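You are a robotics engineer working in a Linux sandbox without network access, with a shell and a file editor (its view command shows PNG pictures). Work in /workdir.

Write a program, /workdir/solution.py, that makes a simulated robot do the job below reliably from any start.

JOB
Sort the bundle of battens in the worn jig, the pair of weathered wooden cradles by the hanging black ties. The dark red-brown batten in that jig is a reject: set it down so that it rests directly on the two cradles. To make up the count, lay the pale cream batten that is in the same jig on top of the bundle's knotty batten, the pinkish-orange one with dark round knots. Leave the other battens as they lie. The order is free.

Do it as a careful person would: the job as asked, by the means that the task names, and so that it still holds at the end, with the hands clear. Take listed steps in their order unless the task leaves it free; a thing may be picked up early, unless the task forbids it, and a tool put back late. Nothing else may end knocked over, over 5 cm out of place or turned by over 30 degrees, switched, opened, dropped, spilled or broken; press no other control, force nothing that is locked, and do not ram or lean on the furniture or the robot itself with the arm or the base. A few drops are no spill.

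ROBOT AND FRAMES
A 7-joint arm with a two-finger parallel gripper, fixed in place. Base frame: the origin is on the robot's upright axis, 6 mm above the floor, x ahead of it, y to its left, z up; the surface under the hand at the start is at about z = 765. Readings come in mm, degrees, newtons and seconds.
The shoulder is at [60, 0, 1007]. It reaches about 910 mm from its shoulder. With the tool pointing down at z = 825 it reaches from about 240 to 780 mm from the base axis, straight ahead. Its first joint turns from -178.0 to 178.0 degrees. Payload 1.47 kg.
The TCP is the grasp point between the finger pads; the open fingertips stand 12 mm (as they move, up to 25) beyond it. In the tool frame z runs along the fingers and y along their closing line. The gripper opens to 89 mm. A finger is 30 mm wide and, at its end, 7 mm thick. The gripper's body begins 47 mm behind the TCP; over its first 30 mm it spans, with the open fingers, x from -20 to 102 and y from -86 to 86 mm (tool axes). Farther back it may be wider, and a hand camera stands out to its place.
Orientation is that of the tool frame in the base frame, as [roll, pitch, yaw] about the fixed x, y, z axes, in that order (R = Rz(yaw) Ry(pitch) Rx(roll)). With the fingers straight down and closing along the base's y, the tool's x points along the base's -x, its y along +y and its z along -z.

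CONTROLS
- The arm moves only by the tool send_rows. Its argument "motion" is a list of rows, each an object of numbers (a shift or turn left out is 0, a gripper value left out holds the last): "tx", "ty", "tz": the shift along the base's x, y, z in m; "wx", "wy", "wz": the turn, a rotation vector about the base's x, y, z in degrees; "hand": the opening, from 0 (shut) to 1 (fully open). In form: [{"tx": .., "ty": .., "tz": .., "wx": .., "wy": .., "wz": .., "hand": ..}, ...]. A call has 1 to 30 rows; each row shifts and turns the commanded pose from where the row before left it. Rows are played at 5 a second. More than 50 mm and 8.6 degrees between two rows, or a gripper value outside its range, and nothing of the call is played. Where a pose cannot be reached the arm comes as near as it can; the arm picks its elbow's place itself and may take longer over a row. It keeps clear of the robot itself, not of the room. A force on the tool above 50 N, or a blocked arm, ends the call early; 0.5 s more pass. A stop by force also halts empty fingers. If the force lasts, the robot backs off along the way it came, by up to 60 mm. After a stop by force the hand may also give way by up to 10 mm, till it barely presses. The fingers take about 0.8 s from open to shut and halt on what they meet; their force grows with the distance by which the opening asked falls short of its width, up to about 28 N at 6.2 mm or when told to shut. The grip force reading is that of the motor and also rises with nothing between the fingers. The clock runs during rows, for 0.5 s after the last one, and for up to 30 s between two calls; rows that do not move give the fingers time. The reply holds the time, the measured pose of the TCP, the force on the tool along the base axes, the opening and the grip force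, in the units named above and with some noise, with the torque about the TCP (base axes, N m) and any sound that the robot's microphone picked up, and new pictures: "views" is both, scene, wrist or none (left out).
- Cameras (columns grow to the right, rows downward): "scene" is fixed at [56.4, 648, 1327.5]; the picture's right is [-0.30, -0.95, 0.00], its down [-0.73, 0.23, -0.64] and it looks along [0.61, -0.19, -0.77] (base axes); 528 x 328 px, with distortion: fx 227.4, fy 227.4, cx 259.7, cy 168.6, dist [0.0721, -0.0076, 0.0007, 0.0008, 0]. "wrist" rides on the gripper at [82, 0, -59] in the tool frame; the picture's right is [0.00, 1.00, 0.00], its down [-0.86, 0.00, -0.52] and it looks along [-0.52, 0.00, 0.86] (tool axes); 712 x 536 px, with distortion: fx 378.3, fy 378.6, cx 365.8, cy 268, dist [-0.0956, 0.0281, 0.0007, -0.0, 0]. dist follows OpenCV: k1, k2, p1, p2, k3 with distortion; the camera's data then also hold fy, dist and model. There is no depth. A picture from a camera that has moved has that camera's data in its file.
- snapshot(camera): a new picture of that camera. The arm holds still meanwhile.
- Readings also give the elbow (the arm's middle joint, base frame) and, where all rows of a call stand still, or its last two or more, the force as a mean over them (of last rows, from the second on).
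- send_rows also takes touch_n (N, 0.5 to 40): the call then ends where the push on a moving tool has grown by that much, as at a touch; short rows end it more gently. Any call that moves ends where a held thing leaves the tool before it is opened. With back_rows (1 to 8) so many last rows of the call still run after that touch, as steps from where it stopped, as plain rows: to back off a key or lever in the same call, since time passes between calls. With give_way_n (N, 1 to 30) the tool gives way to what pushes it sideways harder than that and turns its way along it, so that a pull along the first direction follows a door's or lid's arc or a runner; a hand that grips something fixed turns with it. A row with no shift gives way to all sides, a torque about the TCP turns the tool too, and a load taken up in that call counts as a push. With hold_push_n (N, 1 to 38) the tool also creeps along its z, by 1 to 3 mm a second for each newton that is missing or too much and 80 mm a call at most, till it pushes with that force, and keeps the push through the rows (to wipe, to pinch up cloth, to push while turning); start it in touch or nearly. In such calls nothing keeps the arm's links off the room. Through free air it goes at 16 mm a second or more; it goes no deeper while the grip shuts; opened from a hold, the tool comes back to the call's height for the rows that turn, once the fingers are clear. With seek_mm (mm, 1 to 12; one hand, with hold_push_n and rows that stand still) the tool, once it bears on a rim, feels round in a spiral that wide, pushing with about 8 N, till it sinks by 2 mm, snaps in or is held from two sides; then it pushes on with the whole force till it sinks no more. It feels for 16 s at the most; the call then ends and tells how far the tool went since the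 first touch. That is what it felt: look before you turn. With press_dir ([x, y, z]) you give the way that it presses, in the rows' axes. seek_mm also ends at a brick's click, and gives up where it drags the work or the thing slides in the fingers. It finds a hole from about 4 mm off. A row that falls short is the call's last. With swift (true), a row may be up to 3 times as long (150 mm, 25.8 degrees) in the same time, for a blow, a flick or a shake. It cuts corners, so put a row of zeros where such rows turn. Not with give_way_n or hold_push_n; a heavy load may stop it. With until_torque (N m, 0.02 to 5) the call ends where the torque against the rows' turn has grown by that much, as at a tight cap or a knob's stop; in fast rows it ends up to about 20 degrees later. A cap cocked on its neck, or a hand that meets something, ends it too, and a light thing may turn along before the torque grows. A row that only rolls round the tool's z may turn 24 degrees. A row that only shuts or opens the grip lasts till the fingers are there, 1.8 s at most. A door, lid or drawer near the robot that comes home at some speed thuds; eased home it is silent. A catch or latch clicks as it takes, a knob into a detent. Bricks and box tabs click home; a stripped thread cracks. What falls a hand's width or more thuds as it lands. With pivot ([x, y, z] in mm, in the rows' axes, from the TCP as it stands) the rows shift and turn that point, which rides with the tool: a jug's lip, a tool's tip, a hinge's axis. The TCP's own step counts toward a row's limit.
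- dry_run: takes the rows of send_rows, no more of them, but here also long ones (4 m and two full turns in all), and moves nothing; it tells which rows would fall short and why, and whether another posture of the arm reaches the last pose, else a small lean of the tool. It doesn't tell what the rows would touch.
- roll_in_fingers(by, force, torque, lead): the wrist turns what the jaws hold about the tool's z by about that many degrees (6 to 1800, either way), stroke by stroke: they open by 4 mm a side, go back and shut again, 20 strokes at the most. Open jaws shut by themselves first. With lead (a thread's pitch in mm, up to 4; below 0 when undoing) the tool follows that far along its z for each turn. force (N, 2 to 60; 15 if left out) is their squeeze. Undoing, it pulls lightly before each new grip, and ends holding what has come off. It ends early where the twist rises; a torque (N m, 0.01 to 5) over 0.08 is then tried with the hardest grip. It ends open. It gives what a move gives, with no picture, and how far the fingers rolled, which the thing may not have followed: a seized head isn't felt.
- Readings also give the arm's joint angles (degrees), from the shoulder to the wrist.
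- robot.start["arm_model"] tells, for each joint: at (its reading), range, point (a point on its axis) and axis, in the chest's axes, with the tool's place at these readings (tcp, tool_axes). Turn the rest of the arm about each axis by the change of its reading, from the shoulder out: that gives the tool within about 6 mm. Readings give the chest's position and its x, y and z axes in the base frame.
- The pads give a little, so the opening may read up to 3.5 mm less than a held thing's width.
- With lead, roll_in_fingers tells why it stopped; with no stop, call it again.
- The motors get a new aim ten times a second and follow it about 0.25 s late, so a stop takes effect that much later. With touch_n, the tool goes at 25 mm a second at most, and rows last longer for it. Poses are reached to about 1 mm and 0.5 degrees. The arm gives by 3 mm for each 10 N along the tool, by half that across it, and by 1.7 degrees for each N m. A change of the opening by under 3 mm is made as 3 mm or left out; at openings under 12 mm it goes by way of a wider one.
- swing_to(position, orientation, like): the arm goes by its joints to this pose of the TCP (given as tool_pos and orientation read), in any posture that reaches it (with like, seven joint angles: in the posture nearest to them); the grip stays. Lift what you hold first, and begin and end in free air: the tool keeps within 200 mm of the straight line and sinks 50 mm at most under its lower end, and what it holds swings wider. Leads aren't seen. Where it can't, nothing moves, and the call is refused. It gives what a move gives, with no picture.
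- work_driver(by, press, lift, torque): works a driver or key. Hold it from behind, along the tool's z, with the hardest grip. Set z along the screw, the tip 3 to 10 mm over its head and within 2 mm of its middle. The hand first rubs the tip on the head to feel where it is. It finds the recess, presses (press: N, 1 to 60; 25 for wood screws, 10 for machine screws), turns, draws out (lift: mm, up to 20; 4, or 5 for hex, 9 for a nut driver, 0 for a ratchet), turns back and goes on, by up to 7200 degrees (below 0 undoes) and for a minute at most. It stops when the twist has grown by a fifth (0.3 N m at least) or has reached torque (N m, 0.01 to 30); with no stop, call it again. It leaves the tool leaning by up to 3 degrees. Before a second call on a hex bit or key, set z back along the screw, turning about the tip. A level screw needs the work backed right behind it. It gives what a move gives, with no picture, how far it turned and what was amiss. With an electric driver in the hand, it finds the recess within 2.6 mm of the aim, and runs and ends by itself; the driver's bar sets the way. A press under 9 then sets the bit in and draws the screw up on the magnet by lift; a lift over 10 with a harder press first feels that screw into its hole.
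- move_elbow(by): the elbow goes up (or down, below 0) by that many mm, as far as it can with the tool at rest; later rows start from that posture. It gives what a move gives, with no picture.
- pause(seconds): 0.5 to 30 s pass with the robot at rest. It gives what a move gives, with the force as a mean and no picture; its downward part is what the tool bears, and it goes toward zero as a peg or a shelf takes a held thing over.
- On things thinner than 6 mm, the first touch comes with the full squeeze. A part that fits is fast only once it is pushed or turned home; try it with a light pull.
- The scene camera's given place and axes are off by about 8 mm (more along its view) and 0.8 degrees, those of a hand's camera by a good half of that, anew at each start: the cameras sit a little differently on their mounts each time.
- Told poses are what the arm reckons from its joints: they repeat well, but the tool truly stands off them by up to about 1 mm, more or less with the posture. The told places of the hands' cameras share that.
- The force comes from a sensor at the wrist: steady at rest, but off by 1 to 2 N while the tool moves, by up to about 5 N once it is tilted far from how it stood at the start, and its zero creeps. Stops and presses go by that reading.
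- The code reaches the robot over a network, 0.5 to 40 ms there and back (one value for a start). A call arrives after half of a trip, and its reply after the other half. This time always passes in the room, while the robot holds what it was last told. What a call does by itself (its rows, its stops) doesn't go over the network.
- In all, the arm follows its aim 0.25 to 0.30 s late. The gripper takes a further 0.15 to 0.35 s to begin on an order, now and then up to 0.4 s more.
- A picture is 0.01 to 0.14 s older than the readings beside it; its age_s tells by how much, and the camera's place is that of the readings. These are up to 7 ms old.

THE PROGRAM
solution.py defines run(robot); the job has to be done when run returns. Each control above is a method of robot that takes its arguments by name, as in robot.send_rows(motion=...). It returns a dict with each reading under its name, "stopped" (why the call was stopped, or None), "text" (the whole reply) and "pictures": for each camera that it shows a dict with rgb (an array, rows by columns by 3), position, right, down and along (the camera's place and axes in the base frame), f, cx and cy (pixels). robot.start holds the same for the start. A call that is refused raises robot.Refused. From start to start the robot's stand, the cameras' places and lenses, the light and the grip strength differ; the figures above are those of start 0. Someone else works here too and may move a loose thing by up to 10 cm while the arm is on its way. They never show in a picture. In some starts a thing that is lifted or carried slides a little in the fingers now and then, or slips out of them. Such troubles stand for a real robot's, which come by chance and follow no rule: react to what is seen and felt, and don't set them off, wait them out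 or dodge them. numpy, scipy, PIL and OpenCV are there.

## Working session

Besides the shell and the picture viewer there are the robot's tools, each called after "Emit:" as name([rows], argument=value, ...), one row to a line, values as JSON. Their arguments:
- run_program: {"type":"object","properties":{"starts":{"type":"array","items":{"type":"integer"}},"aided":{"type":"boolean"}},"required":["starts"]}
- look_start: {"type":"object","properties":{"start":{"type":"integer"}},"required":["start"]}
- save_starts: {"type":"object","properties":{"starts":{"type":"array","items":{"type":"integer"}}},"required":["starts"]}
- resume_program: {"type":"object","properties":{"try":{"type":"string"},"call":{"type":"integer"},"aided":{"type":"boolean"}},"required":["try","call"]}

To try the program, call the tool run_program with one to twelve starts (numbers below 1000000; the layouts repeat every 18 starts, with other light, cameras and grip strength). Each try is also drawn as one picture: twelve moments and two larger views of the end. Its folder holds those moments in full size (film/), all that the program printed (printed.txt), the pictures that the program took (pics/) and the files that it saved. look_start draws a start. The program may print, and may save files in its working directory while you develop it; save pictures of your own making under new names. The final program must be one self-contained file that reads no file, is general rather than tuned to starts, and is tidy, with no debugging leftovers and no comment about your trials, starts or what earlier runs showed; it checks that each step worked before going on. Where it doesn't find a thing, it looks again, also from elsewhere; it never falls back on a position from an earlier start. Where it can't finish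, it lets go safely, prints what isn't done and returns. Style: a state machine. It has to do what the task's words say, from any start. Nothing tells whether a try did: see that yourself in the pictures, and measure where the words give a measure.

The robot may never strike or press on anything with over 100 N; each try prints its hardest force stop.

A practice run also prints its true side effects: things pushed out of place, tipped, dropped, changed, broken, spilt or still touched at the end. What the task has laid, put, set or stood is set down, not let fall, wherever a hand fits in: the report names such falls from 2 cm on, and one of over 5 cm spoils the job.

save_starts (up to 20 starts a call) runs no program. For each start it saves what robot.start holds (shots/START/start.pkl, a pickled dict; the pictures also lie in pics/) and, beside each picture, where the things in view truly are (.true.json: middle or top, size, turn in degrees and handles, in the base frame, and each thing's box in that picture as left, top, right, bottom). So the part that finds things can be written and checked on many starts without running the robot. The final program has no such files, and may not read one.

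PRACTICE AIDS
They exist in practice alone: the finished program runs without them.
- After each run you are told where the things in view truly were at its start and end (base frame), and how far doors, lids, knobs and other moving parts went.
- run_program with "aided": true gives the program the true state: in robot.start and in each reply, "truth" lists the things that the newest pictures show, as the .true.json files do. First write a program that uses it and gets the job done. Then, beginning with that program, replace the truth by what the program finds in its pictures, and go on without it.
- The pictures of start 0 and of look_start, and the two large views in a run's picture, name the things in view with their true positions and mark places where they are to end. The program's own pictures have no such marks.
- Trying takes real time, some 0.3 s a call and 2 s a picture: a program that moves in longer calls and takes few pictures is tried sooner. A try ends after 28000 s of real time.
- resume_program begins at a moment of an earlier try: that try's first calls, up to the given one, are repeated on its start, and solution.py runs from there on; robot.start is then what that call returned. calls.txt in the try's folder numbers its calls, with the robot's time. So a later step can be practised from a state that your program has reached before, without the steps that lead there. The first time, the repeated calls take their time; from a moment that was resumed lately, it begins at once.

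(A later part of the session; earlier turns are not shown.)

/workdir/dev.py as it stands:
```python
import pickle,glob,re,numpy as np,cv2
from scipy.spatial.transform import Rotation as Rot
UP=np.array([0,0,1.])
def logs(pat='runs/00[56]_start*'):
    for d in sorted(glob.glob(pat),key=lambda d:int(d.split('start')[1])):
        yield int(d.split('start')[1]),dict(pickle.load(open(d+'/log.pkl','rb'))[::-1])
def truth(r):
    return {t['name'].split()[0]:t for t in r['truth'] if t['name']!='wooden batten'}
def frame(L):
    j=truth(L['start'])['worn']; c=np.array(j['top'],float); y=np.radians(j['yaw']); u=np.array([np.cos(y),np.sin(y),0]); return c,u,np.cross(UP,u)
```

```bash
cd /workdir; sed -n 480,1000p final.py
```

```text
def shows_batten(view, jig, name, batten):
    """Whether a close picture shows the batten on the line where it was measured."""
    stations = jig.coordinates(view.place)[0] + np.arange(-150, 151, 3.0)
    evidence = evidence_along(view, jig, batten, jig.tone + TONE_OFFSET[name], stations)
    evidence = evidence[~np.isnan(evidence)]
    return evidence.size > 0 and evidence.mean() > 0.4


# --------------------------------------------------------------------------------------------------------------- arm

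class Arm:
    """The robot's controls, in terms of tool poses. `reading` is the newest reply."""

    def __init__(self, robot):
        self.robot = robot
        self.reading = robot.start
        self.camera_offset = (np.array(robot.start["pictures"]["wrist"]["position"]) - self.place) @ self.axes

    @property
    def place(self):
        return np.array(self.reading["tool_pos"], float)

    @property
    def axes(self):
        return Rotation.from_euler("xyz", self.reading["orientation"], degrees=True).as_matrix()

    @property
    def opening(self):
        return self.reading["grip_width"]

    def way_to(self, place, axes):
        """The shift and the turn (degrees) from the tool's pose to this one."""
        return place - self.place, Rotation.from_matrix(axes @ self.axes.T).as_rotvec(degrees=True)

    def move(self, place, axes=None, step=35.0, **options):
        """Moves in a straight line, `step` at a row. Returns False if the motion was stopped."""
        shift, rotation = self.way_to(place, self.axes if axes is None else axes)
        count = int(max(1, np.ceil(np.linalg.norm(shift) / step), np.ceil(np.linalg.norm(rotation) / 7)))
        row = dict(zip(("tx", "ty", "tz", "wx", "wy", "wz"), (np.r_[shift / 1000, rotation] / count).tolist()))
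        for done in range(0, count, 30):
            self.reading = self.robot.send_rows(motion=[row] * min(30, count - done), **options)
            if self.reading["stopped"]:
                return False
        return True

    def settle(self, place, axes, step=35.0):
        """Moves there and trims what is left of the way. Returns whether the pose was reached."""
        for _ in range(4):
            if not self.move(place, axes, step):
                return False
            shift, rotation = (np.linalg.norm(part) for part in self.way_to(place, axes))
            if shift < 0.8 and rotation < 0.1:
                break
        return shift < 3.0 and rotation < 0.8

    def swing(self, place, axes):
        """Goes to a high pose by the joints, with the elbow up and the wrist far from its limits."""
        bearing = np.degrees(np.arctan2(place[1], place[0] - SHOULDER[0]))
        wrist = (bearing - np.degrees(np.arctan2(axes[1, 0], axes[0, 0])) + 180) % 360 - 180
        try:
            self.reading = self.robot.swing_to(
                position=place.tolist(), orientation=Rotation.from_matrix(axes).as_euler("xyz", degrees=True).tolist(),
                like=[float(bearing), -10, 0, 110, 0, 80, float(wrist)])
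        except self.robot.Refused:
            self.move(place, axes)

    def feel_down(self, distance, force):
        """Goes down slowly. Returns whether something was touched within this distance."""
        return not self.move(self.place - distance * UP, step=2.0, touch_n=force)

    def set_opening(self, width):
        self.reading = self.robot.send_rows(motion=[{"hand": min(1.0, width / FULL_OPENING)}])

    def load(self, samples=1):
        """The force and the torque on the tool at rest."""
        loads = []
        for _ in range(samples):
            self.reading = self.robot.pause(seconds=0.6)
            loads.append((self.reading["wrist_force"], self.reading["torque"]))
        return np.mean(loads, axis=0)

    def view(self, camera="wrist"):
        picture = self.robot.snapshot(camera=camera)["pictures"][camera]
        return View(picture, self.opening if camera == "wrist" else None)


# --------------------------------------------------------------------------------------------------------------- job

class State(Enum):
    FIND_JIG = auto()
    CENTRE_ON_BUNDLE = auto()
    SURVEY = auto()
    PLAN = auto()
    APPROACH = auto()
    FEEL_HEIGHT = auto()
    GRIP = auto()
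    DRAW_NEARER = auto()
    LIFT = auto()
    CARRY = auto()
    SET_DOWN = auto()
    LET_GO = auto()
    REPORT = auto()
    END = auto()


@dataclass
class Move:
    """The plan for one batten: where it lies and is to lie, the hand's lean, and the grip's distance from the middle.
    Off its middle, a batten cannot be lifted, only drawn along."""
    name: str
    batten: Batten
    goal: Batten
    lean: float
    offset: float = 0.0

    @property
    def depth(self):
        return self.batten.thickness - TIP_MARGIN

    def pose(self, jig, batten, height):
        """The tool's pose with the fingertips at this height over the top of the batten, or of its goal."""
        axes = hand_axes(batten.direction(jig), self.lean)
        height += FINGER_WIDTH / 2 * np.sin(np.radians(self.lean))
        return batten.point(jig, batten.middle - self.offset) + height * UP - TIP_REACH * axes[:, 2], axes


class Job:
    """The state machine. Each state is a method that does one step, checks it and returns the next state."""

    def __init__(self, robot):
        self.robot = robot
        self.arm = Arm(robot)
        self.overviews = self.look_around()
        self.jig = None
        self.mount = None
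        self.battens = dict.fromkeys(TONE_OFFSET)
        self.misses = 0
        self.tries = dict.fromkeys(GOALS, 0)
        self.move = None
        self.empty_load = None
        self.holding = False

    def run(self):
        state, refusals = State.FIND_JIG, 0
        while state is not State.END:
            try:
                state = getattr(self, state.name.lower())()
            except self.robot.Refused as refusal:
                print(f"a call was refused in {state.name}: {refusal}")
                refusals += 1
                if refusals > MAX_TRIES or self.move is None:
                    state = State.REPORT
                else:
                    state = State.SET_DOWN if self.holding else State.LET_GO

    # Looking.

    def look_around(self):
        """Pictures to look for the bundle in, from more and more places."""
        yield View(self.robot.start["pictures"]["scene"])
        yield View(self.robot.start["pictures"]["wrist"], self.robot.start["grip_width"])
        self.rise()
        for bearing in (0, -45, 45, -90, 90):
            self.arm.swing(520 * heading(bearing) + (BUNDLE_LEVEL + 430) * UP, hand_axes(heading(bearing), 35))
            yield self.arm.view()
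            yield self.arm.view("scene")

    def rise(self):
        """Takes the open hand up, clear of the jig."""
        if self.arm.place[2] < BUNDLE_LEVEL + SAFE_HEIGHT:
            self.arm.move(within_reach(np.r_[self.arm.place[:2], BUNDLE_LEVEL + SAFE_HEIGHT + 20], self.arm.axes))
        if self.arm.opening < FULL_OPENING - 5:
            self.arm.set_opening(FULL_OPENING)

    def look_from(self, camera, lean, roll, spin):
        axes = turn(roll * self.jig.u) @ turn(spin * UP) @ hand_axes(self.jig.u, lean)
        self.arm.swing(within_reach(self.jig.point(*camera) - axes @ self.arm.camera_offset, axes), axes)
        return self.arm.view()

    def find_jig(self):
        """Finds roughly where the bundle lies."""
        self.battens, self.misses = dict.fromkeys(TONE_OFFSET), 0
        for view in self.overviews:
            if jig := find_bundle(view):
                self.jig = jig
                return State.CENTRE_ON_BUNDLE
        return State.REPORT

    def centre_on_bundle(self):
        """Looks at the bundle from above and along it, and ties the jig's frame to the knotty batten."""
        self.rise()
        views = [self.look_from(*OVERHEAD)]
        jig = find_bundle(views[0])
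        if jig is None or jig.u @ self.jig.u < 0.95:
            return State.FIND_JIG
        views += [self.look_from(*look) for look in LOOKS_ALONG]
        knotty = measure_batten(views, jig, "knotty", (-20, 20), (0, 0))
        if knotty is None:
            return State.FIND_JIG
        middle = jig.point(knotty.middle, knotty.v_at(knotty.middle), 0)
        self.jig = Jig(middle, unit(jig.axes @ [1, knotty.skew, 0]), jig.tone)
        return State.SURVEY

    def survey(self):
        """Measures the three battens. If one does not show, the survey is made again from other places."""
        self.rise()
        aside = SURVEY_SHIFTS[self.misses % len(SURVEY_SHIFTS)]
        views = [self.look_from(np.add(camera, aside), *angles) for camera, *angles in SURVEY_LOOKS]
        if self.mount is None:
            self.mount = calibrate(views)
        for view in views:
            view.correct(self.mount)
        seen = {name: measure_batten(views, self.jig, name, (-WIDTH, JIG_WIDTH), (-2.5 * THICKNESS, 3.5 * THICKNESS),
                                     PITCHES, FACES) for name in GOALS}
        seen["knotty"] = measure_batten(views, self.jig, "knotty", (-25, 25), (-30, 30))
        for name, last in self.battens.items():
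            hidden = last and any(seen[other] and seen[other].covers(last) for other in GOALS if other != name)
            self.battens[name] = last if hidden else seen[name]
        self.misses = 0 if all(self.battens.values()) else self.misses + 1
        if 0 < self.misses < len(SURVEY_SHIFTS):
            return State.SURVEY
        return State.PLAN if self.battens["knotty"] else State.FIND_JIG

    # Planning.

    def neighbours(self, name):
        """What else lies in the jig: the bundle, taken as one wide batten, and the other batten that is to be moved."""
        knotty = self.battens["knotty"]
        bundle = replace(knotty, v=knotty.v + (BUNDLE_WIDTH - WIDTH) / 2, width=BUNDLE_WIDTH)
        return [bundle] + [self.battens[other] for other in GOALS if other != name and self.battens[other]]

    def gaps_beside(self, name, u):
        """The room for a finger on the batten's lower-v and higher-v side, at this place along it."""
        batten, gaps = self.battens[name], [np.inf, np.inf]
        for other in self.neighbours(name):
            if other.z_at(u) > batten.underside + THICKNESS / 2:
                apart = other.v_at(u) - batten.v_at(u)
                side = int(apart > 0)
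                gaps[side] = min(gaps[side], abs(apart) - (batten.width + other.width) / 2)
        return np.array(gaps)

    def is_done(self, name):
        batten, knotty = self.battens[name], self.battens["knotty"]
        if not batten or not knotty or abs(batten.middle - knotty.middle) > LENGTH / 6:
            return False
        layers = round((batten.underside - knotty.z_at(batten.middle)) / THICKNESS)
        if name == "pale":
            return layers == 0 and np.abs(batten.v_at(batten.ends) - knotty.v_at(batten.ends)).max() < WIDTH / 3
        return layers == -2 and all(batten.gap_to(other) > -BEVEL for other in self.neighbours(name))

    def lying_at(self, name, v, layers):
        """The batten as it would lie in line with the knotty one: at this v, and so many layers over its top."""
        batten, knotty = self.battens[name], self.battens["knotty"]
        return replace(knotty, v=v, z=knotty.z + layers * THICKNESS + batten.thickness, pitch=0.0,
                       width=batten.width, thickness=batten.thickness)

    def free_place(self, name):
        """The place on the bare cradles that is closest to the bundle and leaves room for the fingers, or None."""
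        def room(place):
            return min([FINGER_ROOM] + [place.gap_to(other) for other in self.neighbours(name)])

        across = self.battens["knotty"].v + np.arange(BUNDLE_WIDTH, JIG_WIDTH - WIDTH, 1.0)
        place = max((self.lying_at(name, v, -2) for v in across), key=room)
        return place if room(place) > FINGER_THICKNESS + JAW_PLAY else None

    def can_do(self, move):
        """Whether the arm reaches both places, and the fingers fit beside the batten."""
        poses = (move.pose(self.jig, place, CLEARANCE) for place in (move.batten, move.goal))
        gaps = self.gaps_beside(move.name, move.batten.middle - move.offset)
        return all(stretch(*pose) <= MAX_STRETCH for pose in poses) and gaps.min() > FINGER_THICKNESS - MIN_PLAY

    def moves_for(self, name):
        """The ways to get this batten to its goal, or nearer to it, from the plainest on."""
        batten, free = self.battens[name], self.free_place(name)
        goal = free if name == "dark" else self.lying_at(name, self.battens["knotty"].v, 0)
        if goal and all(goal.gap_to(other) > FINGER_THICKNESS for other in self.neighbours(name)[1:]):
            yield from (Move(name, batten, goal, lean) for lean in LEANS)
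            if free and abs(free.z - batten.z) < THICKNESS / 2:
                yield from (Move(name, batten, free, DRAW_LEAN, offset) for offset in DRAW_OFFSETS)

    def plan(self):
        """Picks the next move. The pale batten goes first if it can, as that frees the cradles."""
        for name in GOALS:
            if self.battens[name] and not self.is_done(name) and self.tries[name] < MAX_TRIES:
                if move := next(filter(self.can_do, self.moves_for(name)), None):
                    self.move = move
                    self.tries[name] += 1
                    return State.APPROACH
        return State.REPORT

    # Handling.

    def pose_over_batten(self, height):
        return self.move.pose(self.jig, self.move.batten, height)

    def break_off(self, reason):
        """Ends a try: what is held is put down, and everything is measured again."""
        print(f"{self.move.name} batten: {reason}; looking again")
        return State.SET_DOWN if self.holding else State.LET_GO

    def still_held(self):
        """Whether the batten is between the jaws and hangs in them."""
        force, _ = self.arm.load() - self.empty_load
        self.holding = self.arm.opening > THICKNESS - 6
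        return self.holding and -force[2] > MIN_WEIGHT

    def approach(self):
        """Goes down over the batten, and checks that it still lies where it was measured."""
        place, axes = self.pose_over_batten(0)
        self.arm.swing(within_reach(np.r_[place[:2], BUNDLE_LEVEL + SAFE_HEIGHT + 10], axes), axes)
        highest = max(other.top for other in self.neighbours(self.move.name) + [self.move.batten])
        place, axes = self.pose_over_batten(highest - self.move.batten.z + HOVER_HEIGHT)
        if not self.arm.move(within_reach(place, axes), axes):
            return self.break_off("the way down is blocked")
        view = self.arm.view()
        view.correct(self.mount)
        if not shows_batten(view, self.jig, self.move.name, self.move.batten):
            return self.break_off("it is not where it was")
        return State.FEEL_HEIGHT

    def feel_height(self):
        """Touches the batten's top with the fingertips, and corrects its height."""
        self.arm.set_opening(self.move.batten.width / 3)
        place, axes = self.pose_over_batten(12)
        if not (self.arm.move(place + 10 * UP, axes, step=8.0, touch_n=8.0) and self.arm.settle(place, axes, 8.0)):
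            return self.break_off("the hand does not get over it")
        if not self.arm.feel_down(24, 3.0):
            return self.break_off("its top is not felt")
        self.move.batten.z += self.arm.place[2] - self.pose_over_batten(0)[0][2]
        return State.GRIP

    def grip(self):
        """Opens the jaws as far as there is room on each side, goes down beside the batten and shuts them."""
        move = self.move
        gaps = self.gaps_beside(move.name, move.batten.middle - move.offset)
        play = np.clip((gaps - FINGER_THICKNESS) / 2, MIN_PLAY, JAW_PLAY)
        move.batten.v += (play[1] - play[0]) / 2
        self.arm.settle(*self.pose_over_batten(8))
        self.arm.set_opening(move.batten.width + play.sum())
        if not self.arm.move(*self.pose_over_batten(-move.depth), step=4.0, touch_n=6.0):
            return self.break_off("the fingers do not get down beside it")
        self.empty_load = self.arm.load(3)
        self.arm.set_opening(0)
        if not THICKNESS - 6 < self.arm.opening < WIDTH + 6:
            self.arm.set_opening(move.batten.width + play.sum())
            return self.break_off("the jaws did not shut on one batten")
        self.holding = True
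        return State.DRAW_NEARER if move.offset else State.LIFT

    def draw_nearer(self):
        """Slides a batten on the cradles to where its middle can be reached."""
        place, axes = self.move.pose(self.jig, self.move.goal, 0)
        if not self.arm.move(np.r_[place[:2], self.arm.place[2]], axes, step=5.0, touch_n=12.0):
            return self.break_off("it does not slide freely")
        return State.LET_GO

    def lift(self):
        """Lifts the batten a little, and checks by its weight that it hangs free and balanced."""
        self.arm.move(self.arm.place + 12 * UP, step=4.0)
        if not self.still_held():
            return self.break_off("it did not come up")
        force, torque = self.arm.load(3) - self.empty_load
        along = self.move.batten.direction(self.jig)
        lever = torque @ np.cross(UP, along) * 1000 / max(-force[2], MIN_WEIGHT)
        if abs(lever - TIP_REACH * self.arm.axes[:, 2] @ along) > MAX_IMBALANCE:
            return self.break_off("it is not held at its middle")
        return State.CARRY

    def carry_path(self):
        """Poses from the lift to over the goal: low as far as the way is free, then over what lies between."""
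        batten, goal = self.move.batten, self.move.goal
        start, axes = self.pose_over_batten(-self.move.depth)
        end, end_axes = self.move.pose(self.jig, goal, -self.move.depth)
        between = [other for other in self.neighbours(self.move.name)
                   if (other.v - batten.v) * (other.v - goal.v) < 0 or min(batten.gap_to(other), goal.gap_to(other)) < 0]
        rise = max([batten.underside, goal.underside] + [other.top for other in between]) - batten.underside + CLEARANCE
        free = min((batten.gap_to(other) for other in between), default=0.0) - FINGER_ROOM
        if free > 0:
            start = start + free * np.sign(goal.v - batten.v) * self.jig.axes[:, 1]
            yield start + CLEARANCE * UP, axes
        yield start + rise * UP, axes
        yield np.r_[end[:2], start[2] + rise], end_axes

    def carry(self):
        """Takes the batten over its goal, checking on the way that it is still held."""
        for place, axes in self.carry_path():
            arrived = self.arm.move(place, axes, step=12.0)
            if not self.still_held():
                return self.break_off("it slipped")
            if not arrived:
                return self.break_off("it was stopped on its way")
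        self.arm.settle(*self.move.pose(self.jig, self.move.goal, CLEARANCE - self.move.depth), step=10.0)
        return State.SET_DOWN if self.still_held() else self.break_off("it slipped")

    def set_down(self):
        """Lowers the batten until it is felt to land, and on until the hand no longer bears its weight."""
        self.arm.feel_down(6 * THICKNESS, 4.0)
        for _ in range(6):
            force, _ = self.arm.load() - self.empty_load
            if force[2] > -1.0:
                break
            self.arm.move(self.arm.place - UP)
        return State.LET_GO

    def let_go(self):
        """Opens the jaws a little, and draws the fingers straight up from between the battens."""
        if self.holding:
            self.arm.set_opening(self.arm.opening + 2 * (JAW_PLAY - 2))
            self.holding = False
        self.arm.move(self.arm.place + 40 * UP, step=10.0)
        self.arm.move(within_reach(self.arm.place + 60 * UP, self.arm.axes))
        return State.SURVEY

    def report(self):
        for name, goal in GOALS.items():
            print(("done: " if self.is_done(name) else "NOT done: ") + goal)
        return State.END


def run(robot):
    Job(robot).run()
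```

```bash
cd /workdir; ls runs | tail -30; cat tail.py; cat mk.py; cat fault.py; cat summ.py; for s in 8 3 7; do echo ==== $s; ls runs/011_start$s; cat runs/011_start$s/notes.txt | cut -c1-260 | head -80; done
```

```text
008_start108
008_start109
008_start110
008_start111
008_start112
009_start1
009_start10
009_start11
009_start12
009_start2
009_start3
009_start4
009_start5
009_start6
009_start7
009_start8
009_start9
010_start2
011_start1
011_start10
011_start11
011_start12
011_start2
011_start3
011_start4
011_start5
011_start6
011_start7
011_start8
011_start9


# ---- development logging
import pickle, time
_f = open('notes.txt', 'w')
def note(*a): _f.write(' '.join(map(str, a)) + '\n'); _f.flush()
np.set_printoptions(precision=1, suppress=True, linewidth=200)
FAULT = globals().get('FAULT')
class Spy:
    def __init__(s, r): s.r = r; s.start = r.start; s.Refused = r.Refused; s.job = None; s.seen = {}; s.pics = []; s.calls = 0; s.tq = []
    def __getattr__(s, n):
        def f(**k):
            q = getattr(s.r, n)(**k); s.calls += 1
            if n == 'pause': s.tq.append(q['torque'])
            if q.get('stopped'): note('      stopped', q['stopped'][:90], q.get('wrist_force'))
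            if n == 'snapshot': s.pics.append((s.job.arm.opening, q['pictures']))
            j = s.job.jig
            for t in q.get('truth', []):
                if j is not None and s.job.mount is not None and t['name'] != 'wooden batten':
                    key = (tuple(t.get('centre', t.get('top'))), t['yaw'], t.get('tilt'))
                    if s.seen.get(t['name']) != key and (t['name'][:4] != getattr(s.job.move, 'name', '')[:4] or not s.job.holding or n == 'pause'):
                        s.seen[t['name']] = key
                        note('      truth', t['name'][:6], j.coordinates(np.array(key[0], float) + 11 * UP), round(t['yaw'] - np.degrees(np.arctan2(j.u[1], j.u[0])), 1), t.get('tilt'))
            return q
        return f
def run(robot):
    spy = Spy(robot); job = spy.job = Job(spy)
    def wrap(name):
        inner = getattr(job, name)
        def f():
            if FAULT: FAULT(job, name, robot)
            t = time.process_time(); nxt = inner(); a = job.arm; r = a.reading
            note(name, '->', nxt.name, 't', r['clock'], 'cpu', round(time.process_time() - t, 1), job.jig.coordinates(a.place) if job.jig else '', 'F', r['wrist_force'], 'w', r['grip_width'], 'J', np.array(r['joint angles']).round())
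            if name in ('find_jig', 'centre_on_bundle') and job.jig: note('   jig', job.jig.origin, round(np.degrees(np.arctan2(job.jig.u[1], job.jig.u[0])), 2), job.jig.tone.round(2).tolist())
            if name == 'survey':
                for k, b in job.battens.items():
                    note('   ', k, b and 'v %.1f skew %.1f z %.1f pitch %.1f w %d ends %.0f %.0f mid %.0f clar %.2f' % (b.v, b.skew * 630, b.z, b.pitch * 630, b.width, b.near, b.far, b.middle, b.clarity))
            if name == 'plan' and nxt is State.APPROACH: m = job.move; note('   ', m.name, m.lean, m.offset, not m.offset, 'goal v %.1f z %.1f' % (m.goal.v, m.goal.z))
            if name == 'feel_height': note('    z', round(job.move.batten.z, 1))
            if name == 'lift': note('    torque', job.jig.axes.T @ (np.mean(spy.tq[-3:], 0) - job.empty_load[1]) * 1000 / 5.7)
            return nxt
        setattr(job, name, f)
    for st in State:
        if st is not State.END: wrap(st.name.lower())
    try: job.run()
    finally: pickle.dump((spy.pics, job.mount, job.jig and (job.jig.origin, job.jig.u, job.jig.tone)), open('log.pkl', 'wb'))
import sys
from dev import *
lay={s%18:truth(L['start'])['knotty']['centre'][:2] for s,L in logs()}
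f=open('fault.py').read().replace("eval(open('/workdir/cases.txt').read()) if False else __CASES__",sys.argv[1]+'\nLAYOUT = %r'%lay)
open('solution.py','w').write(open('final.py').read()+f+open('tail.py').read())


import os, re
CASES = eval(open('/workdir/cases.txt').read()) if False else __CASES__
def FAULT(job, state, robot, memo={}):
    global MAX_STRETCH
    if 'case' not in memo:
        t = [t for t in robot.start['truth'] if t['name'].startswith('knotty')]
        key = [k for k, c in LAYOUT.items() if t and abs(c[0] - t[0]['centre'][0]) + abs(c[1] - t[0]['centre'][1]) < 4]
        memo['case'] = CASES.get(key[0] if key else -1, ('none',)); note('CASE', key, memo['case'])
    case = memo['case']
    if memo.get('used'): return
    arm, jig, m = job.arm, job.jig, job.move
    if case[0] == 'reach' and state == 'plan':
        memo['used'] = True; MAX_STRETCH = case[1]
    if case[0] == 'stale' and state == case[2] and m.name == case[1]:
        memo['used'] = True; b = m.batten
        b.near += case[3]; b.far += case[3]; b.v += case[4]
    if case[0] == 'drop' and state == 'carry' and m.name == case[1]:
        memo['used'] = True
        path = list(job.carry_path())
        for p, a in path[:-1]: arm.move(p, a, step=12.)
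        q = jig.coordinates(arm.place); a = path[-1][1]
        if len(case) > 3: a = turn(UP * case[3]) @ a
        arm.move(jig.point(q[0], case[2], q[2]), a, step=12.)
        arm.set_opening(45); arm.load(); arm.set_opening(0)
        job.carry_path = lambda: (job.__dict__.pop('carry_path'), [(arm.place, arm.axes)])[1]
import sys,glob,re
for d in sorted(glob.glob('runs/%s_start*'%sys.argv[1])):
    t=open(d+'/notes.txt').read()
    st=re.findall(r'^(\w+) ->',t,re.M)
    plans=re.findall(r'^    (pale|dark) (\d+) (\d+) (True|False)',t,re.M)
    k=re.findall(r'knotty v (\S+) skew (\S+) z (\S+)',t)[-1]; p=re.findall(r'pale v (\S+) skew (\S+) z (\S+).*clar (\S+)',t); dk=re.findall(r'dark v (\S+) skew (\S+) z (\S+).*clar (\S+)',t)
    g=[[float(x) for x in m.split()] for m in re.findall(r'^(?:grip|set_down) .*?\[(.*?)\]',t,re.M)]
    print(d[5:],'states',len(st),'surv',st.count('survey'),[' '.join(x[:3]) for x in plans],'pale-knot %.1f %.1f %.1f'%tuple(float(a)-float(b) for a,b in zip(p[-1],k)),'dark',*dk[-1][:3],'clar',min(x[3] for x in p+dk),'dz',[round(b[2]-a[2],1) for a,b in zip(g[::2],g[1::2])],'feel',[round(float(a)-float(b),1) for a,b in zip(re.findall(r'^    z (\S+)',t,re.M),(p[0][2],dk[1][2]))],'tq',[x.split()[1] for x in re.findall(r'torque \[(.*)\]',t)])
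==== 8
calls.txt
film.png
notes.txt
printed.txt
solution.py
CASE [8] ('stale', 'pale', 'approach', -45, 0)
find_jig -> CENTRE_ON_BUNDLE t 0.0 cpu 1.1 [  8.2  14.2 253.1] F [0.0, 0.0, 0.0] w 88.8 J [  37.   -4.    0.   96.    0.   88. -143.]
   jig [405.3 269.3 870. ] -50.5 [4.679999828338623, 0.3100000023841858, 0.2199999988079071]
centre_on_bundle -> SURVEY t 10.7 cpu 1.4 [-322.9   82.9  317.7] F [-0.2, 0.2, 0.2] w 88.8 J [ 48.  17.   1.  58.  -2. 105.  99.]
   jig [551.6  81.  870. ] -50.98 [4.539999961853027, 0.44999998807907104, 0.23000000417232513]
survey -> PLAN t 21.6 cpu 9.8 [-19.1 -35.4 284.8] F [0.1, 0.8, 0.5] w 88.8 J [ 35. -28. -20. 123. -15.  54.  12.]
    dark v 66.5 skew 5.3 z 28.9 pitch -1.2 w 32 ends -622 644 mid 11 clar 0.73
    knotty v -0.7 skew -0.2 z 7.8 pitch -0.3 w 32 ends -631 680 mid 24 clar 0.80
    pale v 182.9 skew 5.8 z -16.3 pitch -1.0 w 32 ends nan 644 mid 4 clar 0.74
plan -> APPROACH t 21.6 cpu 0.0 [-19.1 -35.4 284.8] F [0.1, 0.8, 0.5] w 88.8 J [ 35. -28. -20. 123. -15.  54.  12.]
    pale 0 0.0 True goal v -0.7 z 29.8
      truth dark h [12.4 67.7 30. ] 1.0 0
      truth worn b [ 12.1 118.2 -25. ] 1.0 None
      truth pale s [ 11.7 182.8 -14. ] 1.0 0
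      truth knotty [26.  -1.2  8. ] -0.0 0
approach -> FEEL_HEIGHT t 34.9 cpu 0.0 [-40.3 183.2 121.4] F [-0.3, -0.3, 1.1] w 88.8 J [23. 39. -4. 59.  3. 83. 70.]
      stopped stopped in row 7: the force on the tool changed by as much as was asked; the commanded pos [-0.3, 0.3, 0.2]
feel_height -> GRIP t 45.8 cpu 0.0 [-40.8 182.5  10.8] F [-0.3, 0.3, 0.2] w 10.5 J [23. 40. -4. 74.  3. 66. 70.]
    z -14.3
grip -> LIFT t 57.0 cpu 0.0 [-40.7 181.8  -8. ] F [-1.2, -0.3, 1.2] w 32.1 J [23. 41. -4. 76.  3. 63. 69.]
      truth pale s [ 11.7 182.8  -4. ] 1.0 2
lift -> SET_DOWN t 62.7 cpu 0.0 [-41.2 182.2   3.8] F [-0.4, 0.5, -5.6] w 32.1 J [23. 40. -4. 75.  3. 65. 69.]
    torque [ 3.4 43.2 -1.8]
      stopped stopped in row 9: the force on the tool changed by as much as was asked; the commanded pos [-0.3, 0.2, -4.4]
      truth pale s [ 11.7 182.8 -14. ] 1.0 0
      truth pale s [ 12.3 183.6 -14. ] -0.0 0
      truth pale s [ 11.7 182.8 -14. ] 1.0 0
set_down -> LET_GO t 69.8 cpu 0.0 [-40.8 182.   -7.5] F [0.1, -0.3, 0.1] w 32.1 J [24. 41. -4. 76.  3. 64. 69.]
      truth pale s [ 11.1 182.1 -14. ] 1.0 0
let_go -> SURVEY t 74.3 cpu 0.0 [-40.6 181.9  90.5] F [-0.3, 0.2, -0.7] w 51.6 J [23. 38. -4. 65.  3. 77. 70.]
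survey -> PLAN t 88.2 cpu 6.9 [-18.9 -35.6 284.6] F [0.3, 0.7, 0.9] w 88.8 J [ 35. -29. -20. 123. -15.  53.  11.]
    dark v 66.4 skew 5.3 z 30.3 pitch -0.8 w 32 ends -619 644 mid 12 clar 0.72
    knotty v -0.5 skew -0.1 z 9.2 pitch 0.4 w 32 ends -631 677 mid 23 clar 0.79
    pale v 181.9 skew 7.1 z -14.6 pitch 0.2 w 32 ends -490 641 mid 76 clar 0.74
plan -> APPROACH t 88.2 cpu 0.0 [-18.9 -35.6 284.6] F [0.3, 0.7, 0.9] w 88.8 J [ 35. -29. -20. 123. -15.  53.  11.]
    pale 0 0.0 True goal v -0.5 z 31.2
approach -> FEEL_HEIGHT t 98.8 cpu 0.0 [ 59.1 151.1 120. ] F [-0.5, 0.4, -0.7] w 88.3 J [13. 42. -3. 52.  2. 86. 61.]
      stopped stopped in row 9: the force on the tool changed by as much as was asked; the commanded pos [-0.2, 0.5, 0.1]
feel_height -> GRIP t 110.5 cpu 0.0 [ 75.2 183.4  10.9] F [-0.2, 0.5, 0.1] w 10.5 J [13. 54. -3. 50.  3. 76. 61.]
    z -14.1
grip -> LIFT t 121.9 cpu 0.0 [ 75.4 182.6  -8. ] F [0.2, 0.8, -0.1] w 32.1 J [13. 54. -3. 53.  3. 73. 61.]
      truth pale s [ 11.1 182.1  -4. ] 1.0 1
lift -> CARRY t 127.9 cpu 0.0 [ 75.7 182.9   4.3] F [-0.5, 0.9, -4.9] w 32.1 J [13. 54. -3. 50.  3. 75. 61.]
    torque [ -6.2 -16.    1.2]
      truth pale s [ 11.3 139.4   4. ] 1.0 3
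      truth pale s [ 11.9 140.2  62. ] 1.0 11
      truth dark h [10.  36.2 30. ] 2.0 0
      truth knotty [26.1 -2.6  8. ] -0.0 0
      truth pale s [-41.    0.3  69. ] -0.0 2
      truth pale s [-40.8  -1.1  50. ] -0.0 1
carry -> SET_DOWN t 142.2 cpu 0.0 [22.9 -0.5 58.5] F [-0.4, 0.5, -4.7] w 32.1 J [ 12.  10.  -5. 112.   0.  59.  57.]
      stopped stopped in row 5: the force on the tool changed by as much as was asked; the commanded pos [0.0, -0.1, -4.9]
      truth dark h [10.5 38.4 30. ] 2.0 0
      truth pale s [-40.2  -0.3  46. ] 1.0 1
      truth dark h [ 9.7 39.  30. ] 2.0 0
      truth pale s [-40.2  -0.3  44. ] 1.0 1
      truth pale s [-40.8  -1.1  44. ] 1.0 1
      truth dark h [10.3 39.8 30. ] 2.0 0
      truth dark h [10.2 41.2 30. ] 1.0 0
      truth pale s [-40.1  -1.7  41. ] -0.0 1
      truth pale s [-40.8  -1.1  41. ] 1.0 1
      truth pale s [-40.2  -0.3  40. ] 1.0 1
set_down -> LET_GO t 155.0 cpu 0.0 [23.2 -0.  48.1] F [-1.1, 0.0, -5.4] w 32.1 J [ 12.  11.  -5. 112.   1.  58.  57.]
      truth dark h [ 9.4 48.2 30. ] 1.0 0
      truth pale s [-40.2  -0.3  30. ] 1.0 0
let_go -> SURVEY t 158.7 cpu 0.0 [ 22.8   0.2 148. ] F [-0.4, 0.3, -0.7] w 51.6 J [ 12.   7.  -5. 101.   0.  73.  57.]
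survey -> PLAN t 172.4 cpu 6.6 [-19.3 -36.2 285.4] F [0.3, 0.9, 0.7] w 88.8 J [ 34. -29. -19. 123. -15.  54.  12.]
    dark v 47.7 skew 11.4 z 30.1 pitch -2.5 w 32 ends -622 641 mid 10 clar 0.79
    knotty v -0.5 skew -0.1 z 9.2 pitch 0.4 w 32 ends -631 677 mid 23 clar 0.79
    pale v -1.2 skew 6.6 z 28.2 pitch 0.6 w 32 ends -673 590 mid -42 clar 0.73
plan -> APPROACH t 172.4 cpu 0.0 [-19.3 -36.2 285.4] F [0.3, 0.9, 0.7] w 88.8 J [ 34. -29. -19. 123. -15.  54.  12.]
    dark 0 0.0 True goal v 133.5 z -12.8
approach -> FEEL_HEIGHT t 182.1 cpu 0.0 [  8.9  47.8 123. ] F [-0.4, 0.2, 0.2] w 88.8 J [14. 14. -3. 96.  1. 71. 60.]
      stopped stopped in row 8: the force on the tool changed by as much as was asked; the commanded pos [-0.8, 0.4, 0.4]
      truth knotty [26.8 -1.8  8. ] -0.0 0
feel_height -> GRIP t 191.6 cpu 0.0 [ 9.4 47.1 54.6] F [-0.8, 0.4, 0.4] w 10.5 J [ 14.  16.  -3. 104.   1.  60.  60.]
    z 29.6
      stopped stopped in row 7: the force on the tool changed by as much as was asked; the commanded pos [-0.5, 0.6, -0.1]
grip -> LET_GO t 197.9 cpu 0.0 [ 9.9 52.8 45. ] F [-0.5, 0.6, -0.1] w 46.4 J [ 14.  18.  -3. 103.   1.  59.  60.]
let_go -> SURVEY t 200.3 cpu 0.0 [  9.8  52.2 145.2] F [-0.7, 0.4, 0.1] w 46.4 J [14. 14. -3. 91.  1. 75. 61.]
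==== 3
calls.txt
film.png
notes.txt
printed.txt
solution.py
CASE [3] ('drop', 'pale', 122)
find_jig -> CENTRE_ON_BUNDLE t 0.0 cpu 1.1 [-272.7 -125.6  161.8] F [0.0, 0.0, 0.0] w 88.8 J [  73.  -36.  -38.  131.  -21.   80. -135.]
   jig [652.9  26.8 870. ] -46.5 [4.590000152587891, 0.33000001311302185, 0.17000000178813934]
centre_on_bundle -> SURVEY t 11.3 cpu 1.3 [-103.     5.1  317.4] F [-0.5, -0.8, 0.1] w 88.8 J [ 14.  20.   0.  54.  -2. 105.  60.]
   jig [651.2  47.4 870. ] -46.43 [4.590000152587891, 0.49000000953674316, 0.1599999964237213]
survey -> PLAN t 22.0 cpu 9.1 [-19.1 -35.7 285.3] F [-0.2, 0.4, 0.3] w 88.8 J [-21.  -8.  21. 106.  12.  52. -18.]
    dark v 63.2 skew 3.9 z 24.9 pitch -0.8 w 32 ends -646 620 mid -13 clar 0.72
    knotty v -4.6 skew -2.2 z 3.1 pitch 0.6 w 32 ends -658 656 mid -1 clar 0.79
    pale v 179.5 skew 4.4 z -20.7 pitch 0.5 w 32 ends -646 617 mid -14 clar 0.79
plan -> APPROACH t 22.0 cpu 0.0 [-19.1 -35.7 285.3] F [-0.2, 0.4, 0.3] w 88.8 J [-21.  -8.  21. 106.  12.  52. -18.]
    pale 15 0.0 True goal v -4.6 z 25.1
      truth dark h [-14.2  62.9  25. ] 0.4 0
      truth worn b [-14.7 113.1 -30. ] 0.4 None
      truth pale s [-14.9 178.2 -19. ] 0.4 0
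      truth knotty [-1.1 -6.1  3. ] -0.6 0
approach -> FEEL_HEIGHT t 35.2 cpu 0.0 [-39.8 143.5 118.5] F [0.2, 0.4, 0.3] w 88.8 J [ 26.  43. -13.  56.  -4.  75.  64.]
      stopped stopped in row 8: the force on the tool changed by as much as was asked; the commanded pos [-0.8, -0.3, 3.0]
feel_height -> GRIP t 46.6 cpu 0.0 [-21.  179.6   9.5] F [-0.8, -0.3, 3.0] w 10.7 J [ 24.  58. -12.  47.  -3.  69.  65.]
    z -18.5
      truth pale s [-14.9 179.6 -19. ] 0.4 0
grip -> LIFT t 57.5 cpu 0.0 [-21.2 179.3  -8.8] F [-1.5, -1.7, 0.5] w 31.9 J [ 24.  59. -12.  48.  -3.  67.  66.]
      truth pale s [-14.9 179.6  -8. ] 0.4 0
lift -> CARRY t 63.2 cpu 0.0 [-21.  179.5   2.7] F [-0.1, 0.0, -5.6] w 31.9 J [ 24.  58. -12.  47.  -3.  69.  65.]
    torque [-3.6 11.5 -2.3]
      truth pale s [-15.6 122.3 -19. ] -0.6 0
carry -> LET_GO t 74.6 cpu 0.0 [-21.2 121.7  79.4] F [0.0, -0.1, 0.4] w 0.0 J [ 26.  39. -14.  68.  -5.  66.  63.]
let_go -> SURVEY t 77.2 cpu 0.0 [-26.5 113.  179.9] F [-0.5, -0.7, 0.6] w 0.0 J [ 25.  38. -14.  53.  -4.  82.  61.]
      truth bark s [-478.8  288.3  -88. ] 0.4 0
survey -> PLAN t 89.2 cpu 7.0 [-18.8 -35.9 285.2] F [-0.8, 0.0, 0.2] w 88.4 J [-21.  -8.  21. 106.  13.  52. -18.]
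    dark v 63.1 skew 3.9 z 23.5 pitch -0.2 w 32 ends -649 620 mid -14 clar 0.72
    knotty v -4.7 skew -2.1 z 3.0 pitch 0.9 w 32 ends -658 656 mid -1 clar 0.79
    pale v 124.1 skew -3.4 z -21.3 pitch -0.4 w 32 ends -646 620 mid -13 clar 0.80
plan -> APPROACH t 89.2 cpu 0.0 [-18.8 -35.9 285.2] F [-0.8, 0.0, 0.2] w 88.4 J [-21.  -8.  21. 106.  13.  52. -18.]
    pale 0 0.0 True goal v -4.7 z 25.0
approach -> FEEL_HEIGHT t 100.7 cpu 0.0 [-26.3 102.8 113.9] F [-0.1, 0.0, -0.2] w 88.4 J [12. 43.  0. 52. -0. 85. 59.]
      stopped stopped in row 8: the force on the tool changed by as much as was asked; the commanded pos [0.2, -0.1, 0.1]
feel_height -> GRIP t 112.6 cpu 0.0 [-12.8 124.6   6.4] F [0.2, -0.1, 0.1] w 10.5 J [12. 51.  0. 56. -0. 73. 59.]
    z -18.6
      stopped stopped in row 7: the force on the tool changed by as much as was asked; the commanded pos [0.7, 1.0, 0.8]
grip -> LET_GO t 118.9 cpu 0.0 [-13.8 127.1  -0.7] F [0.7, 1.0, 0.8] w 52.5 J [12. 52.  0. 55. -0. 73. 59.]
let_go -> SURVEY t 121.1 cpu 0.0 [-26.  104.1  98.2] F [-0.7, -0.7, -0.2] w 52.7 J [12. 43. -0. 55.  0. 82. 59.]
survey -> PLAN t 134.8 cpu 6.3 [-18.7 -35.6 285.3] F [-0.5, 0.1, 0.4] w 88.8 J [-20.  -8.  20. 106.  12.  52. -18.]
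    dark v 62.5 skew 3.7 z 24.2 pitch -0.1 w 32 ends -649 620 mid -14 clar 0.72
    knotty v -4.8 skew -2.1 z 3.8 pitch 0.7 w 32 ends -658 656 mid -1 clar 0.79
    pale v 123.4 skew -3.5 z -20.1 pitch -0.3 w 32 ends -646 617 mid -14 clar 0.80
plan -> APPROACH t 134.8 cpu 0.0 [-18.7 -35.6 285.3] F [-0.5, 0.1, 0.4] w 88.8 J [-20.  -8.  20. 106.  12.  52. -18.]
    pale 0 0.0 True goal v -4.8 z 25.8
approach -> FEEL_HEIGHT t 144.8 cpu 0.0 [-27.2 102.5 115.9] F [-0.5, -1.2, 0.2] w 88.8 J [13. 42. -2. 53.  1. 84. 58.]
      stopped stopped in row 8: the force on the tool changed by as much as was asked; the commanded pos [-0.4, -0.1, 1.1]
feel_height -> GRIP t 156.0 cpu 0.0 [-14.8 123.9   6.3] F [-0.4, -0.1, 1.1] w 10.5 J [13. 51. -2. 56.  2. 73. 58.]
    z -18.7
      stopped stopped in row 7: the force on the tool changed by as much as was asked; the commanded pos [-0.3, 0.0, 0.1]
      truth dark h [-14.8  62.2  25. ] 0.4 0
grip -> LET_GO t 162.3 cpu 0.0 [-15.2 125.8   0.2] F [-0.3, 0.0, 0.1] w 52.7 J [13. 52. -2. 56.  2. 72. 58.]
let_go -> SURVEY t 164.8 cpu 0.0 [-25.5 107.9 100.2] F [-0.2, 0.0, 0.4] w 52.7 J [13. 44. -2. 53.  2. 83. 58.]
survey -> PLAN t 176.7 cpu 7.0 [-19.  -35.6 285.4] F [-0.5, -0.5, 0.2] w 88.8 J [-21.  -8.  21. 106.  12.  52. -18.]
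    dark v 61.9 skew 4.1 z 23.6 pitch -0.7 w 32 ends -649 623 mid -13 clar 0.73
    knotty v -5.0 skew -2.0 z 3.3 pitch 0.5 w 32 ends -658 656 mid -1 clar 0.79
    pale v 123.7 skew -3.4 z -21.3 pitch -0.2 w 32 ends -646 620 mid -13 clar 0.79
plan -> APPROACH t 176.7 cpu 0.0 [-19.  -35.6 285.4] F [-0.5, -0.5, 0.2] w 88.8 J [-21.  -8.  21. 106.  12.  52. -18.]
    pale 0 0.0 True goal v -5.0 z 25.3
approach -> FEEL_HEIGHT t 187.5 cpu 0.0 [-26.  101.4 113.4] F [-0.3, -1.0, -0.6] w 88.8 J [11. 42.  1. 53. -1. 84. 59.]
      stopped stopped in row 7: the force on the tool changed by as much as was asked; the commanded pos [-0.2, -0.3, 0.3]
feel_height -> GRIP t 199.0 cpu 0.0 [-13.  125.    6.4] F [-0.2, -0.3, 0.3] w 10.7 J [12. 52.  1. 55. -1. 73. 59.]
    z -18.6
      stopped stopped in row 7: the force on the tool changed by as much as was asked; the commanded pos [0.6, 0.0, 0.0]
      truth dark h [-14.8  60.8  25. ] 0.4 0
grip -> LET_GO t 205.3 cpu 0.0 [-14.  125.4  -0.7] F [0.6, 0.0, 0.0] w 53.5 J [12. 52.  0. 56. -1. 73. 59.]
let_go -> SURVEY t 207.6 cpu 0.0 [-24.  107.4  99.3] F [-0.7, 0.0, -1.1] w 53.5 J [12. 44.  0. 52. -0. 83. 59.]
survey -> PLAN t 221.5 cpu 6.5 [-18.6 -36.  284.7] F [-0.7, 0.2, -0.4] w 88.8 J [-20.  -8.  20. 107.  12.  51. -18.]
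    dark v 61.8 skew 4.6 z 23.0 pitch -1.1 w 32 ends -649 623 mid -13 clar 0.74
    knotty v -4.7 skew -1.9 z 2.3 pitch -0.3 w 32 ends -658 659 mid 0 clar 0.80
    pale v 124.2 skew -2.8 z -22.0 pitch -0.9 w 32 ends -646 623 mid -12 clar 0.79
plan -> APPROACH t 221.5 cpu 0.0 [-18.6 -36.  284.7] F [-0.7, 0.2, -0.4] w 88.8 J [-20.  -8.  20. 107.  12.  51. -18.]
    pale 0 0.0 True goal v -4.7 z 24.3
approach -> FEEL_HEIGHT t 232.4 cpu 0.0 [-27.1  99.1 116.3] F [0.2, -0.4, -0.8] w 88.8 J [12. 41.  1. 55. -0. 84. 58.]
      stopped stopped in row 7: the force on the tool changed by as much as was asked; the commanded pos [0.2, -0.1, -0.5]
feel_height -> GRIP t 244.2 cpu 0.0 [-10.8 124.3   6.5] F [0.2, -0.1, -0.5] w 10.5 J [11. 52.  0. 54.  0. 74. 58.]
    z -18.5
      stopped stopped in row 7: the force on the tool changed by as much as was asked; the commanded pos [0.0, 0.2, -0.3]
==== 7
calls.txt
film.png
notes.txt
printed.txt
solution.py
CASE [7] ('drop', 'pale', 20)
find_jig -> CENTRE_ON_BUNDLE t 0.0 cpu 1.2 [ -57.9 -135.1  251.3] F [0.0, 0.0, 0.0] w 88.8 J [  68.  -35.  -33.  116.  -18.   94. -142.]
   jig [509.7 168.6 870. ] -41.5 [4.460000038146973, 0.38999998569488525, 0.15000000596046448]
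centre_on_bundle -> SURVEY t 11.0 cpu 1.5 [-139.6   72.   317.5] F [0.2, 0.2, 0.4] w 88.8 J [ 38.  16.  -5.  59.  -1. 104.  74.]
   jig [554.8 136.5 870. ] -41.95 [4.630000114440918, 0.3400000035762787, 0.10999999940395355]
survey -> PLAN t 20.9 cpu 9.9 [-19.  -36.  285.2] F [-1.0, 0.8, 0.8] w 88.8 J [-11. -25.  20. 121.  16.  53. -15.]
    dark v 65.5 skew 4.1 z 28.3 pitch -0.8 w 32 ends -643 623 mid -10 clar 0.71
    knotty v -2.1 skew -1.4 z 7.7 pitch 0.1 w 32 ends -655 656 mid 0 clar 0.79
    pale v 181.8 skew 4.7 z -16.6 pitch -0.1 w 32 ends -640 620 mid -10 clar 0.79
plan -> APPROACH t 20.9 cpu 0.0 [-19.  -36.  285.2] F [-1.0, 0.8, 0.8] w 88.8 J [-11. -25.  20. 121.  16.  53. -15.]
    pale 0 0.0 True goal v -2.1 z 29.7
      truth dark h [-9.5 66.2 30. ] -0.1 0
      truth worn b [ -9.6 115.8 -25. ] -0.1 None
      truth pale s [ -9.7 181.6 -14. ] -0.1 0
      truth knotty [ 3.9 -2.5  8. ] -0.1 0
approach -> FEEL_HEIGHT t 35.5 cpu 0.0 [-13.4 172.  119.9] F [-0.3, 0.2, 0.0] w 88.8 J [24. 42.  1. 53. -0. 85. 66.]
      stopped stopped in row 8: the force on the tool changed by as much as was asked; the commanded pos [-0.1, -0.5, 0.8]
feel_height -> GRIP t 47.7 cpu 0.0 [ -9.9 182.2  10.4] F [-0.1, -0.5, 0.8] w 9.9 J [24. 45.  1. 66. -1. 69. 66.]
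    z -14.6
grip -> LIFT t 59.5 cpu 0.0 [-10.  181.4  -9.3] F [-0.5, 2.0, 0.3] w 32.0 J [24. 46.  1. 67. -1. 67. 66.]
      truth pale s [ -8.9 182.3  -2. ] -0.1 0
lift -> CARRY t 65.2 cpu 0.0 [ -9.6 181.8   2.4] F [-0.3, 0.0, -5.6] w 32.0 J [24. 46.  1. 66. -0. 69. 66.]
    torque [ 1.1  4.9 -1.8]
      truth pale s [-9.8 20.2 30. ] -0.1 0
carry -> LET_GO t 76.6 cpu 0.0 [-10.6  19.9  78.7] F [-0.4, 0.1, 0.0] w 0.0 J [ 19.  11.  -1. 106.   0.  62.  59.]
let_go -> SURVEY t 79.0 cpu 0.0 [-10.5  19.8 178.4] F [0.1, 0.2, -0.2] w 0.0 J [18.  9. -1. 93.  0. 78. 60.]
survey -> PLAN t 93.3 cpu 6.5 [-19.2 -35.  284.7] F [-1.4, 0.9, 0.5] w 88.8 J [-12. -25.  21. 121.  16.  53. -15.]
    dark v 65.9 skew 4.2 z 28.3 pitch -0.7 w 32 ends -643 623 mid -10 clar 0.80
    knotty v -2.1 skew -1.4 z 7.7 pitch 0.1 w 32 ends -655 656 mid 0 clar 0.79
    pale v 19.6 skew -4.2 z 27.6 pitch 0.2 w 32 ends -643 620 mid -12 clar 0.85
plan -> APPROACH t 93.3 cpu 0.0 [-19.2 -35.  284.7] F [-1.4, 0.9, 0.5] w 88.8 J [-12. -25.  21. 121.  16.  53. -15.]
    pale 0 0.0 True goal v -2.1 z 29.7
approach -> FEEL_HEIGHT t 103.5 cpu 0.0 [-11.2  19.7 118.8] F [-0.2, -0.4, 0.8] w 88.8 J [ 18.  10.  -0. 102.   0.  69.  60.]
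      stopped stopped in row 7: the force on the tool changed by as much as was asked; the commanded pos [-0.9, -0.4, 0.4]
feel_height -> GRIP t 113.2 cpu 0.0 [-12.   19.6  54.5] F [-0.9, -0.4, 0.4] w 10.9 J [ 18.  13.  -0. 108.   0.  59.  60.]
    z 29.5
      stopped stopped in row 7: the force on the tool changed by as much as was asked; the commanded pos [-0.5, -0.5, 1.1]
grip -> LET_GO t 119.7 cpu 0.0 [-11.6  14.8  44.5] F [-0.5, -0.5, 1.1] w 45.5 J [ 18.  12.  -0. 111.   0.  57.  59.]
let_go -> SURVEY t 122.1 cpu 0.0 [-11.6  14.5 144.6] F [-0.7, 0.0, -0.1] w 45.9 J [ 17.   8.  -0. 100.   0.  72.  60.]
survey -> PLAN t 137.1 cpu 6.4 [-18.8 -35.4 284.9] F [-1.7, 0.5, 0.8] w 88.4 J [-12. -25.  20. 121.  16.  53. -15.]
    dark v 65.7 skew 4.1 z 28.0 pitch -0.1 w 32 ends -646 620 mid -13 clar 0.79
    knotty v -2.1 skew -1.4 z 7.7 pitch 0.1 w 32 ends -655 656 mid 0 clar 0.79
    pale v 19.4 skew -4.2 z 27.4 pitch 0.5 w 32 ends -643 617 mid -13 clar 0.85
plan -> APPROACH t 137.1 cpu 0.0 [-18.8 -35.4 284.9] F [-1.7, 0.5, 0.8] w 88.4 J [-12. -25.  20. 121.  16.  53. -15.]
    pale 0 0.0 True goal v -2.1 z 29.7
approach -> FEEL_HEIGHT t 147.3 cpu 0.0 [-12.7  20.  118.1] F [-0.7, -0.3, -0.1] w 88.4 J [ 17.  10.   1. 102.  -0.  69.  60.]
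      stopped stopped in row 8: the force on the tool changed by as much as was asked; the commanded pos [-0.5, -0.1, 0.6]
feel_height -> GRIP t 156.9 cpu 0.0 [-12.9  19.9  54.3] F [-0.5, -0.1, 0.6] w 10.9 J [ 17.  12.   1. 109.  -0.  59.  60.]
    z 29.3
      stopped stopped in row 7: the force on the tool changed by as much as was asked; the commanded pos [-0.8, -0.4, 0.8]
grip -> LET_GO t 163.6 cpu 0.0 [-13.   15.1  44.7] F [-0.8, -0.4, 0.8] w 45.9 J [ 17.  12.   1. 110.  -0.  57.  60.]
let_go -> SURVEY t 166.0 cpu 0.0 [-12.7  14.6 144.4] F [-0.9, -0.3, 0.2] w 45.9 J [17.  8.  1. 99. -0. 73. 60.]
survey -> PLAN t 180.2 cpu 6.4 [-19.7 -35.4 285.3] F [-1.7, 0.4, 0.6] w 88.8 J [-12. -25.  21. 121.  16.  53. -15.]
    dark v 65.5 skew 4.2 z 29.1 pitch -1.0 w 32 ends -643 620 mid -12 clar 0.79
    knotty v -2.1 skew -1.4 z 7.7 pitch 0.1 w 32 ends -655 656 mid 0 clar 0.79
    pale v 19.2 skew -4.2 z 28.6 pitch 0.3 w 32 ends -643 617 mid -13 clar 0.85
plan -> APPROACH t 180.2 cpu 0.0 [-19.7 -35.4 285.3] F [-1.7, 0.4, 0.6] w 88.8 J [-12. -25.  21. 121.  16.  53. -15.]
    pale 0 0.0 True goal v -2.1 z 29.7
approach -> FEEL_HEIGHT t 190.2 cpu 0.0 [-12.9  19.  120.2] F [-0.3, -0.1, 0.4] w 88.8 J [ 17.   9.   1. 102.   0.  69.  60.]
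      stopped stopped in row 7: the force on the tool changed by as much as was asked; the commanded pos [-0.7, -0.4, 0.8]
feel_height -> GRIP t 199.8 cpu 0.0 [-13.2  19.2  54.2] F [-0.7, -0.4, 0.8] w 10.9 J [ 17.  12.   1. 109.  -0.  59.  60.]
    z 29.2
      stopped stopped in row 7: the force on the tool changed by as much as was asked; the commanded pos [-0.9, 0.0, 0.8]
grip -> LET_GO t 206.3 cpu 0.0 [-12.6  15.1  44.3] F [-0.9, 0.0, 0.8] w 45.9 J [ 17.  12.   1. 111.  -0.  56.  60.]
let_go -> SURVEY t 208.7 cpu 0.0 [-12.8  14.6 143.7] F [-0.9, -0.3, -0.2] w 45.9 J [ 17.   8.   1. 100.  -0.  72.  60.]
survey -> PLAN t 221.8 cpu 6.6 [-19.3 -35.5 285.7] F [-1.6, 0.6, 1.0] w 88.8 J [-11. -25.  20. 120.  16.  53. -15.]
    dark v 65.8 skew 4.3 z 28.1 pitch -1.3 w 32 ends -643 623 mid -10 clar 0.79
    knotty v -2.1 skew -1.4 z 7.7 pitch 0.1 w 32 ends -655 656 mid 0 clar 0.79
    pale v 19.4 skew -4.2 z 27.7 pitch -0.2 w 32 ends -643 617 mid -13 clar 0.86
plan -> APPROACH t 221.8 cpu 0.0 [-19.3 -35.5 285.7] F [-1.6, 0.6, 1.0] w 88.8 J [-11. -25.  20. 120.  16.  53. -15.]
    pale 0 0.0 True goal v -2.1 z 29.7
approach -> FEEL_HEIGHT t 233.2 cpu 0.0 [-13.7  19.7 119.4] F [-0.8, 0.4, 0.5] w 88.8 J [ 18.  10.   0. 102.  -0.  69.  60.]
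      stopped stopped in row 7: the force on the tool changed by as much as was asked; the commanded pos [-0.7, 0.1, 1.0]
feel_height -> GRIP t 242.8 cpu 0.0 [-12.8  19.9  54.2] F [-0.7, 0.1, 1.0] w 11.2 J [ 17.  12.   0. 109.   0.  59.  60.]
    z 29.2
      stopped stopped in row 7: the force on the tool changed by as much as was asked; the commanded pos [-0.5, 0.4, 0.5]
grip -> LET_GO t 249.3 cpu 0.0 [-12.6  14.2  44.4] F [-0.5, 0.4, 0.5] w 45.9 J [ 17.  12.   0. 111.   0.  57.  59.]
let_go -> SURVEY t 251.7 cpu 0.0 [-13.1  13.3 144.7] F [-0.8, 0.0, 0.2] w 45.9 J [ 17.   8.   0. 100.   0.  73.  60.]
survey -> PLAN t 265.0 cpu 6.1 [-18.3 -36.  285.2] F [-1.5, 0.5, 0.7] w 88.4 J [-11. -25.  20. 121.  16.  53. -15.]
    dark v 65.8 skew 4.1 z 28.0 pitch -0.7 w 32 ends -646 620 mid -13 clar 0.78
```

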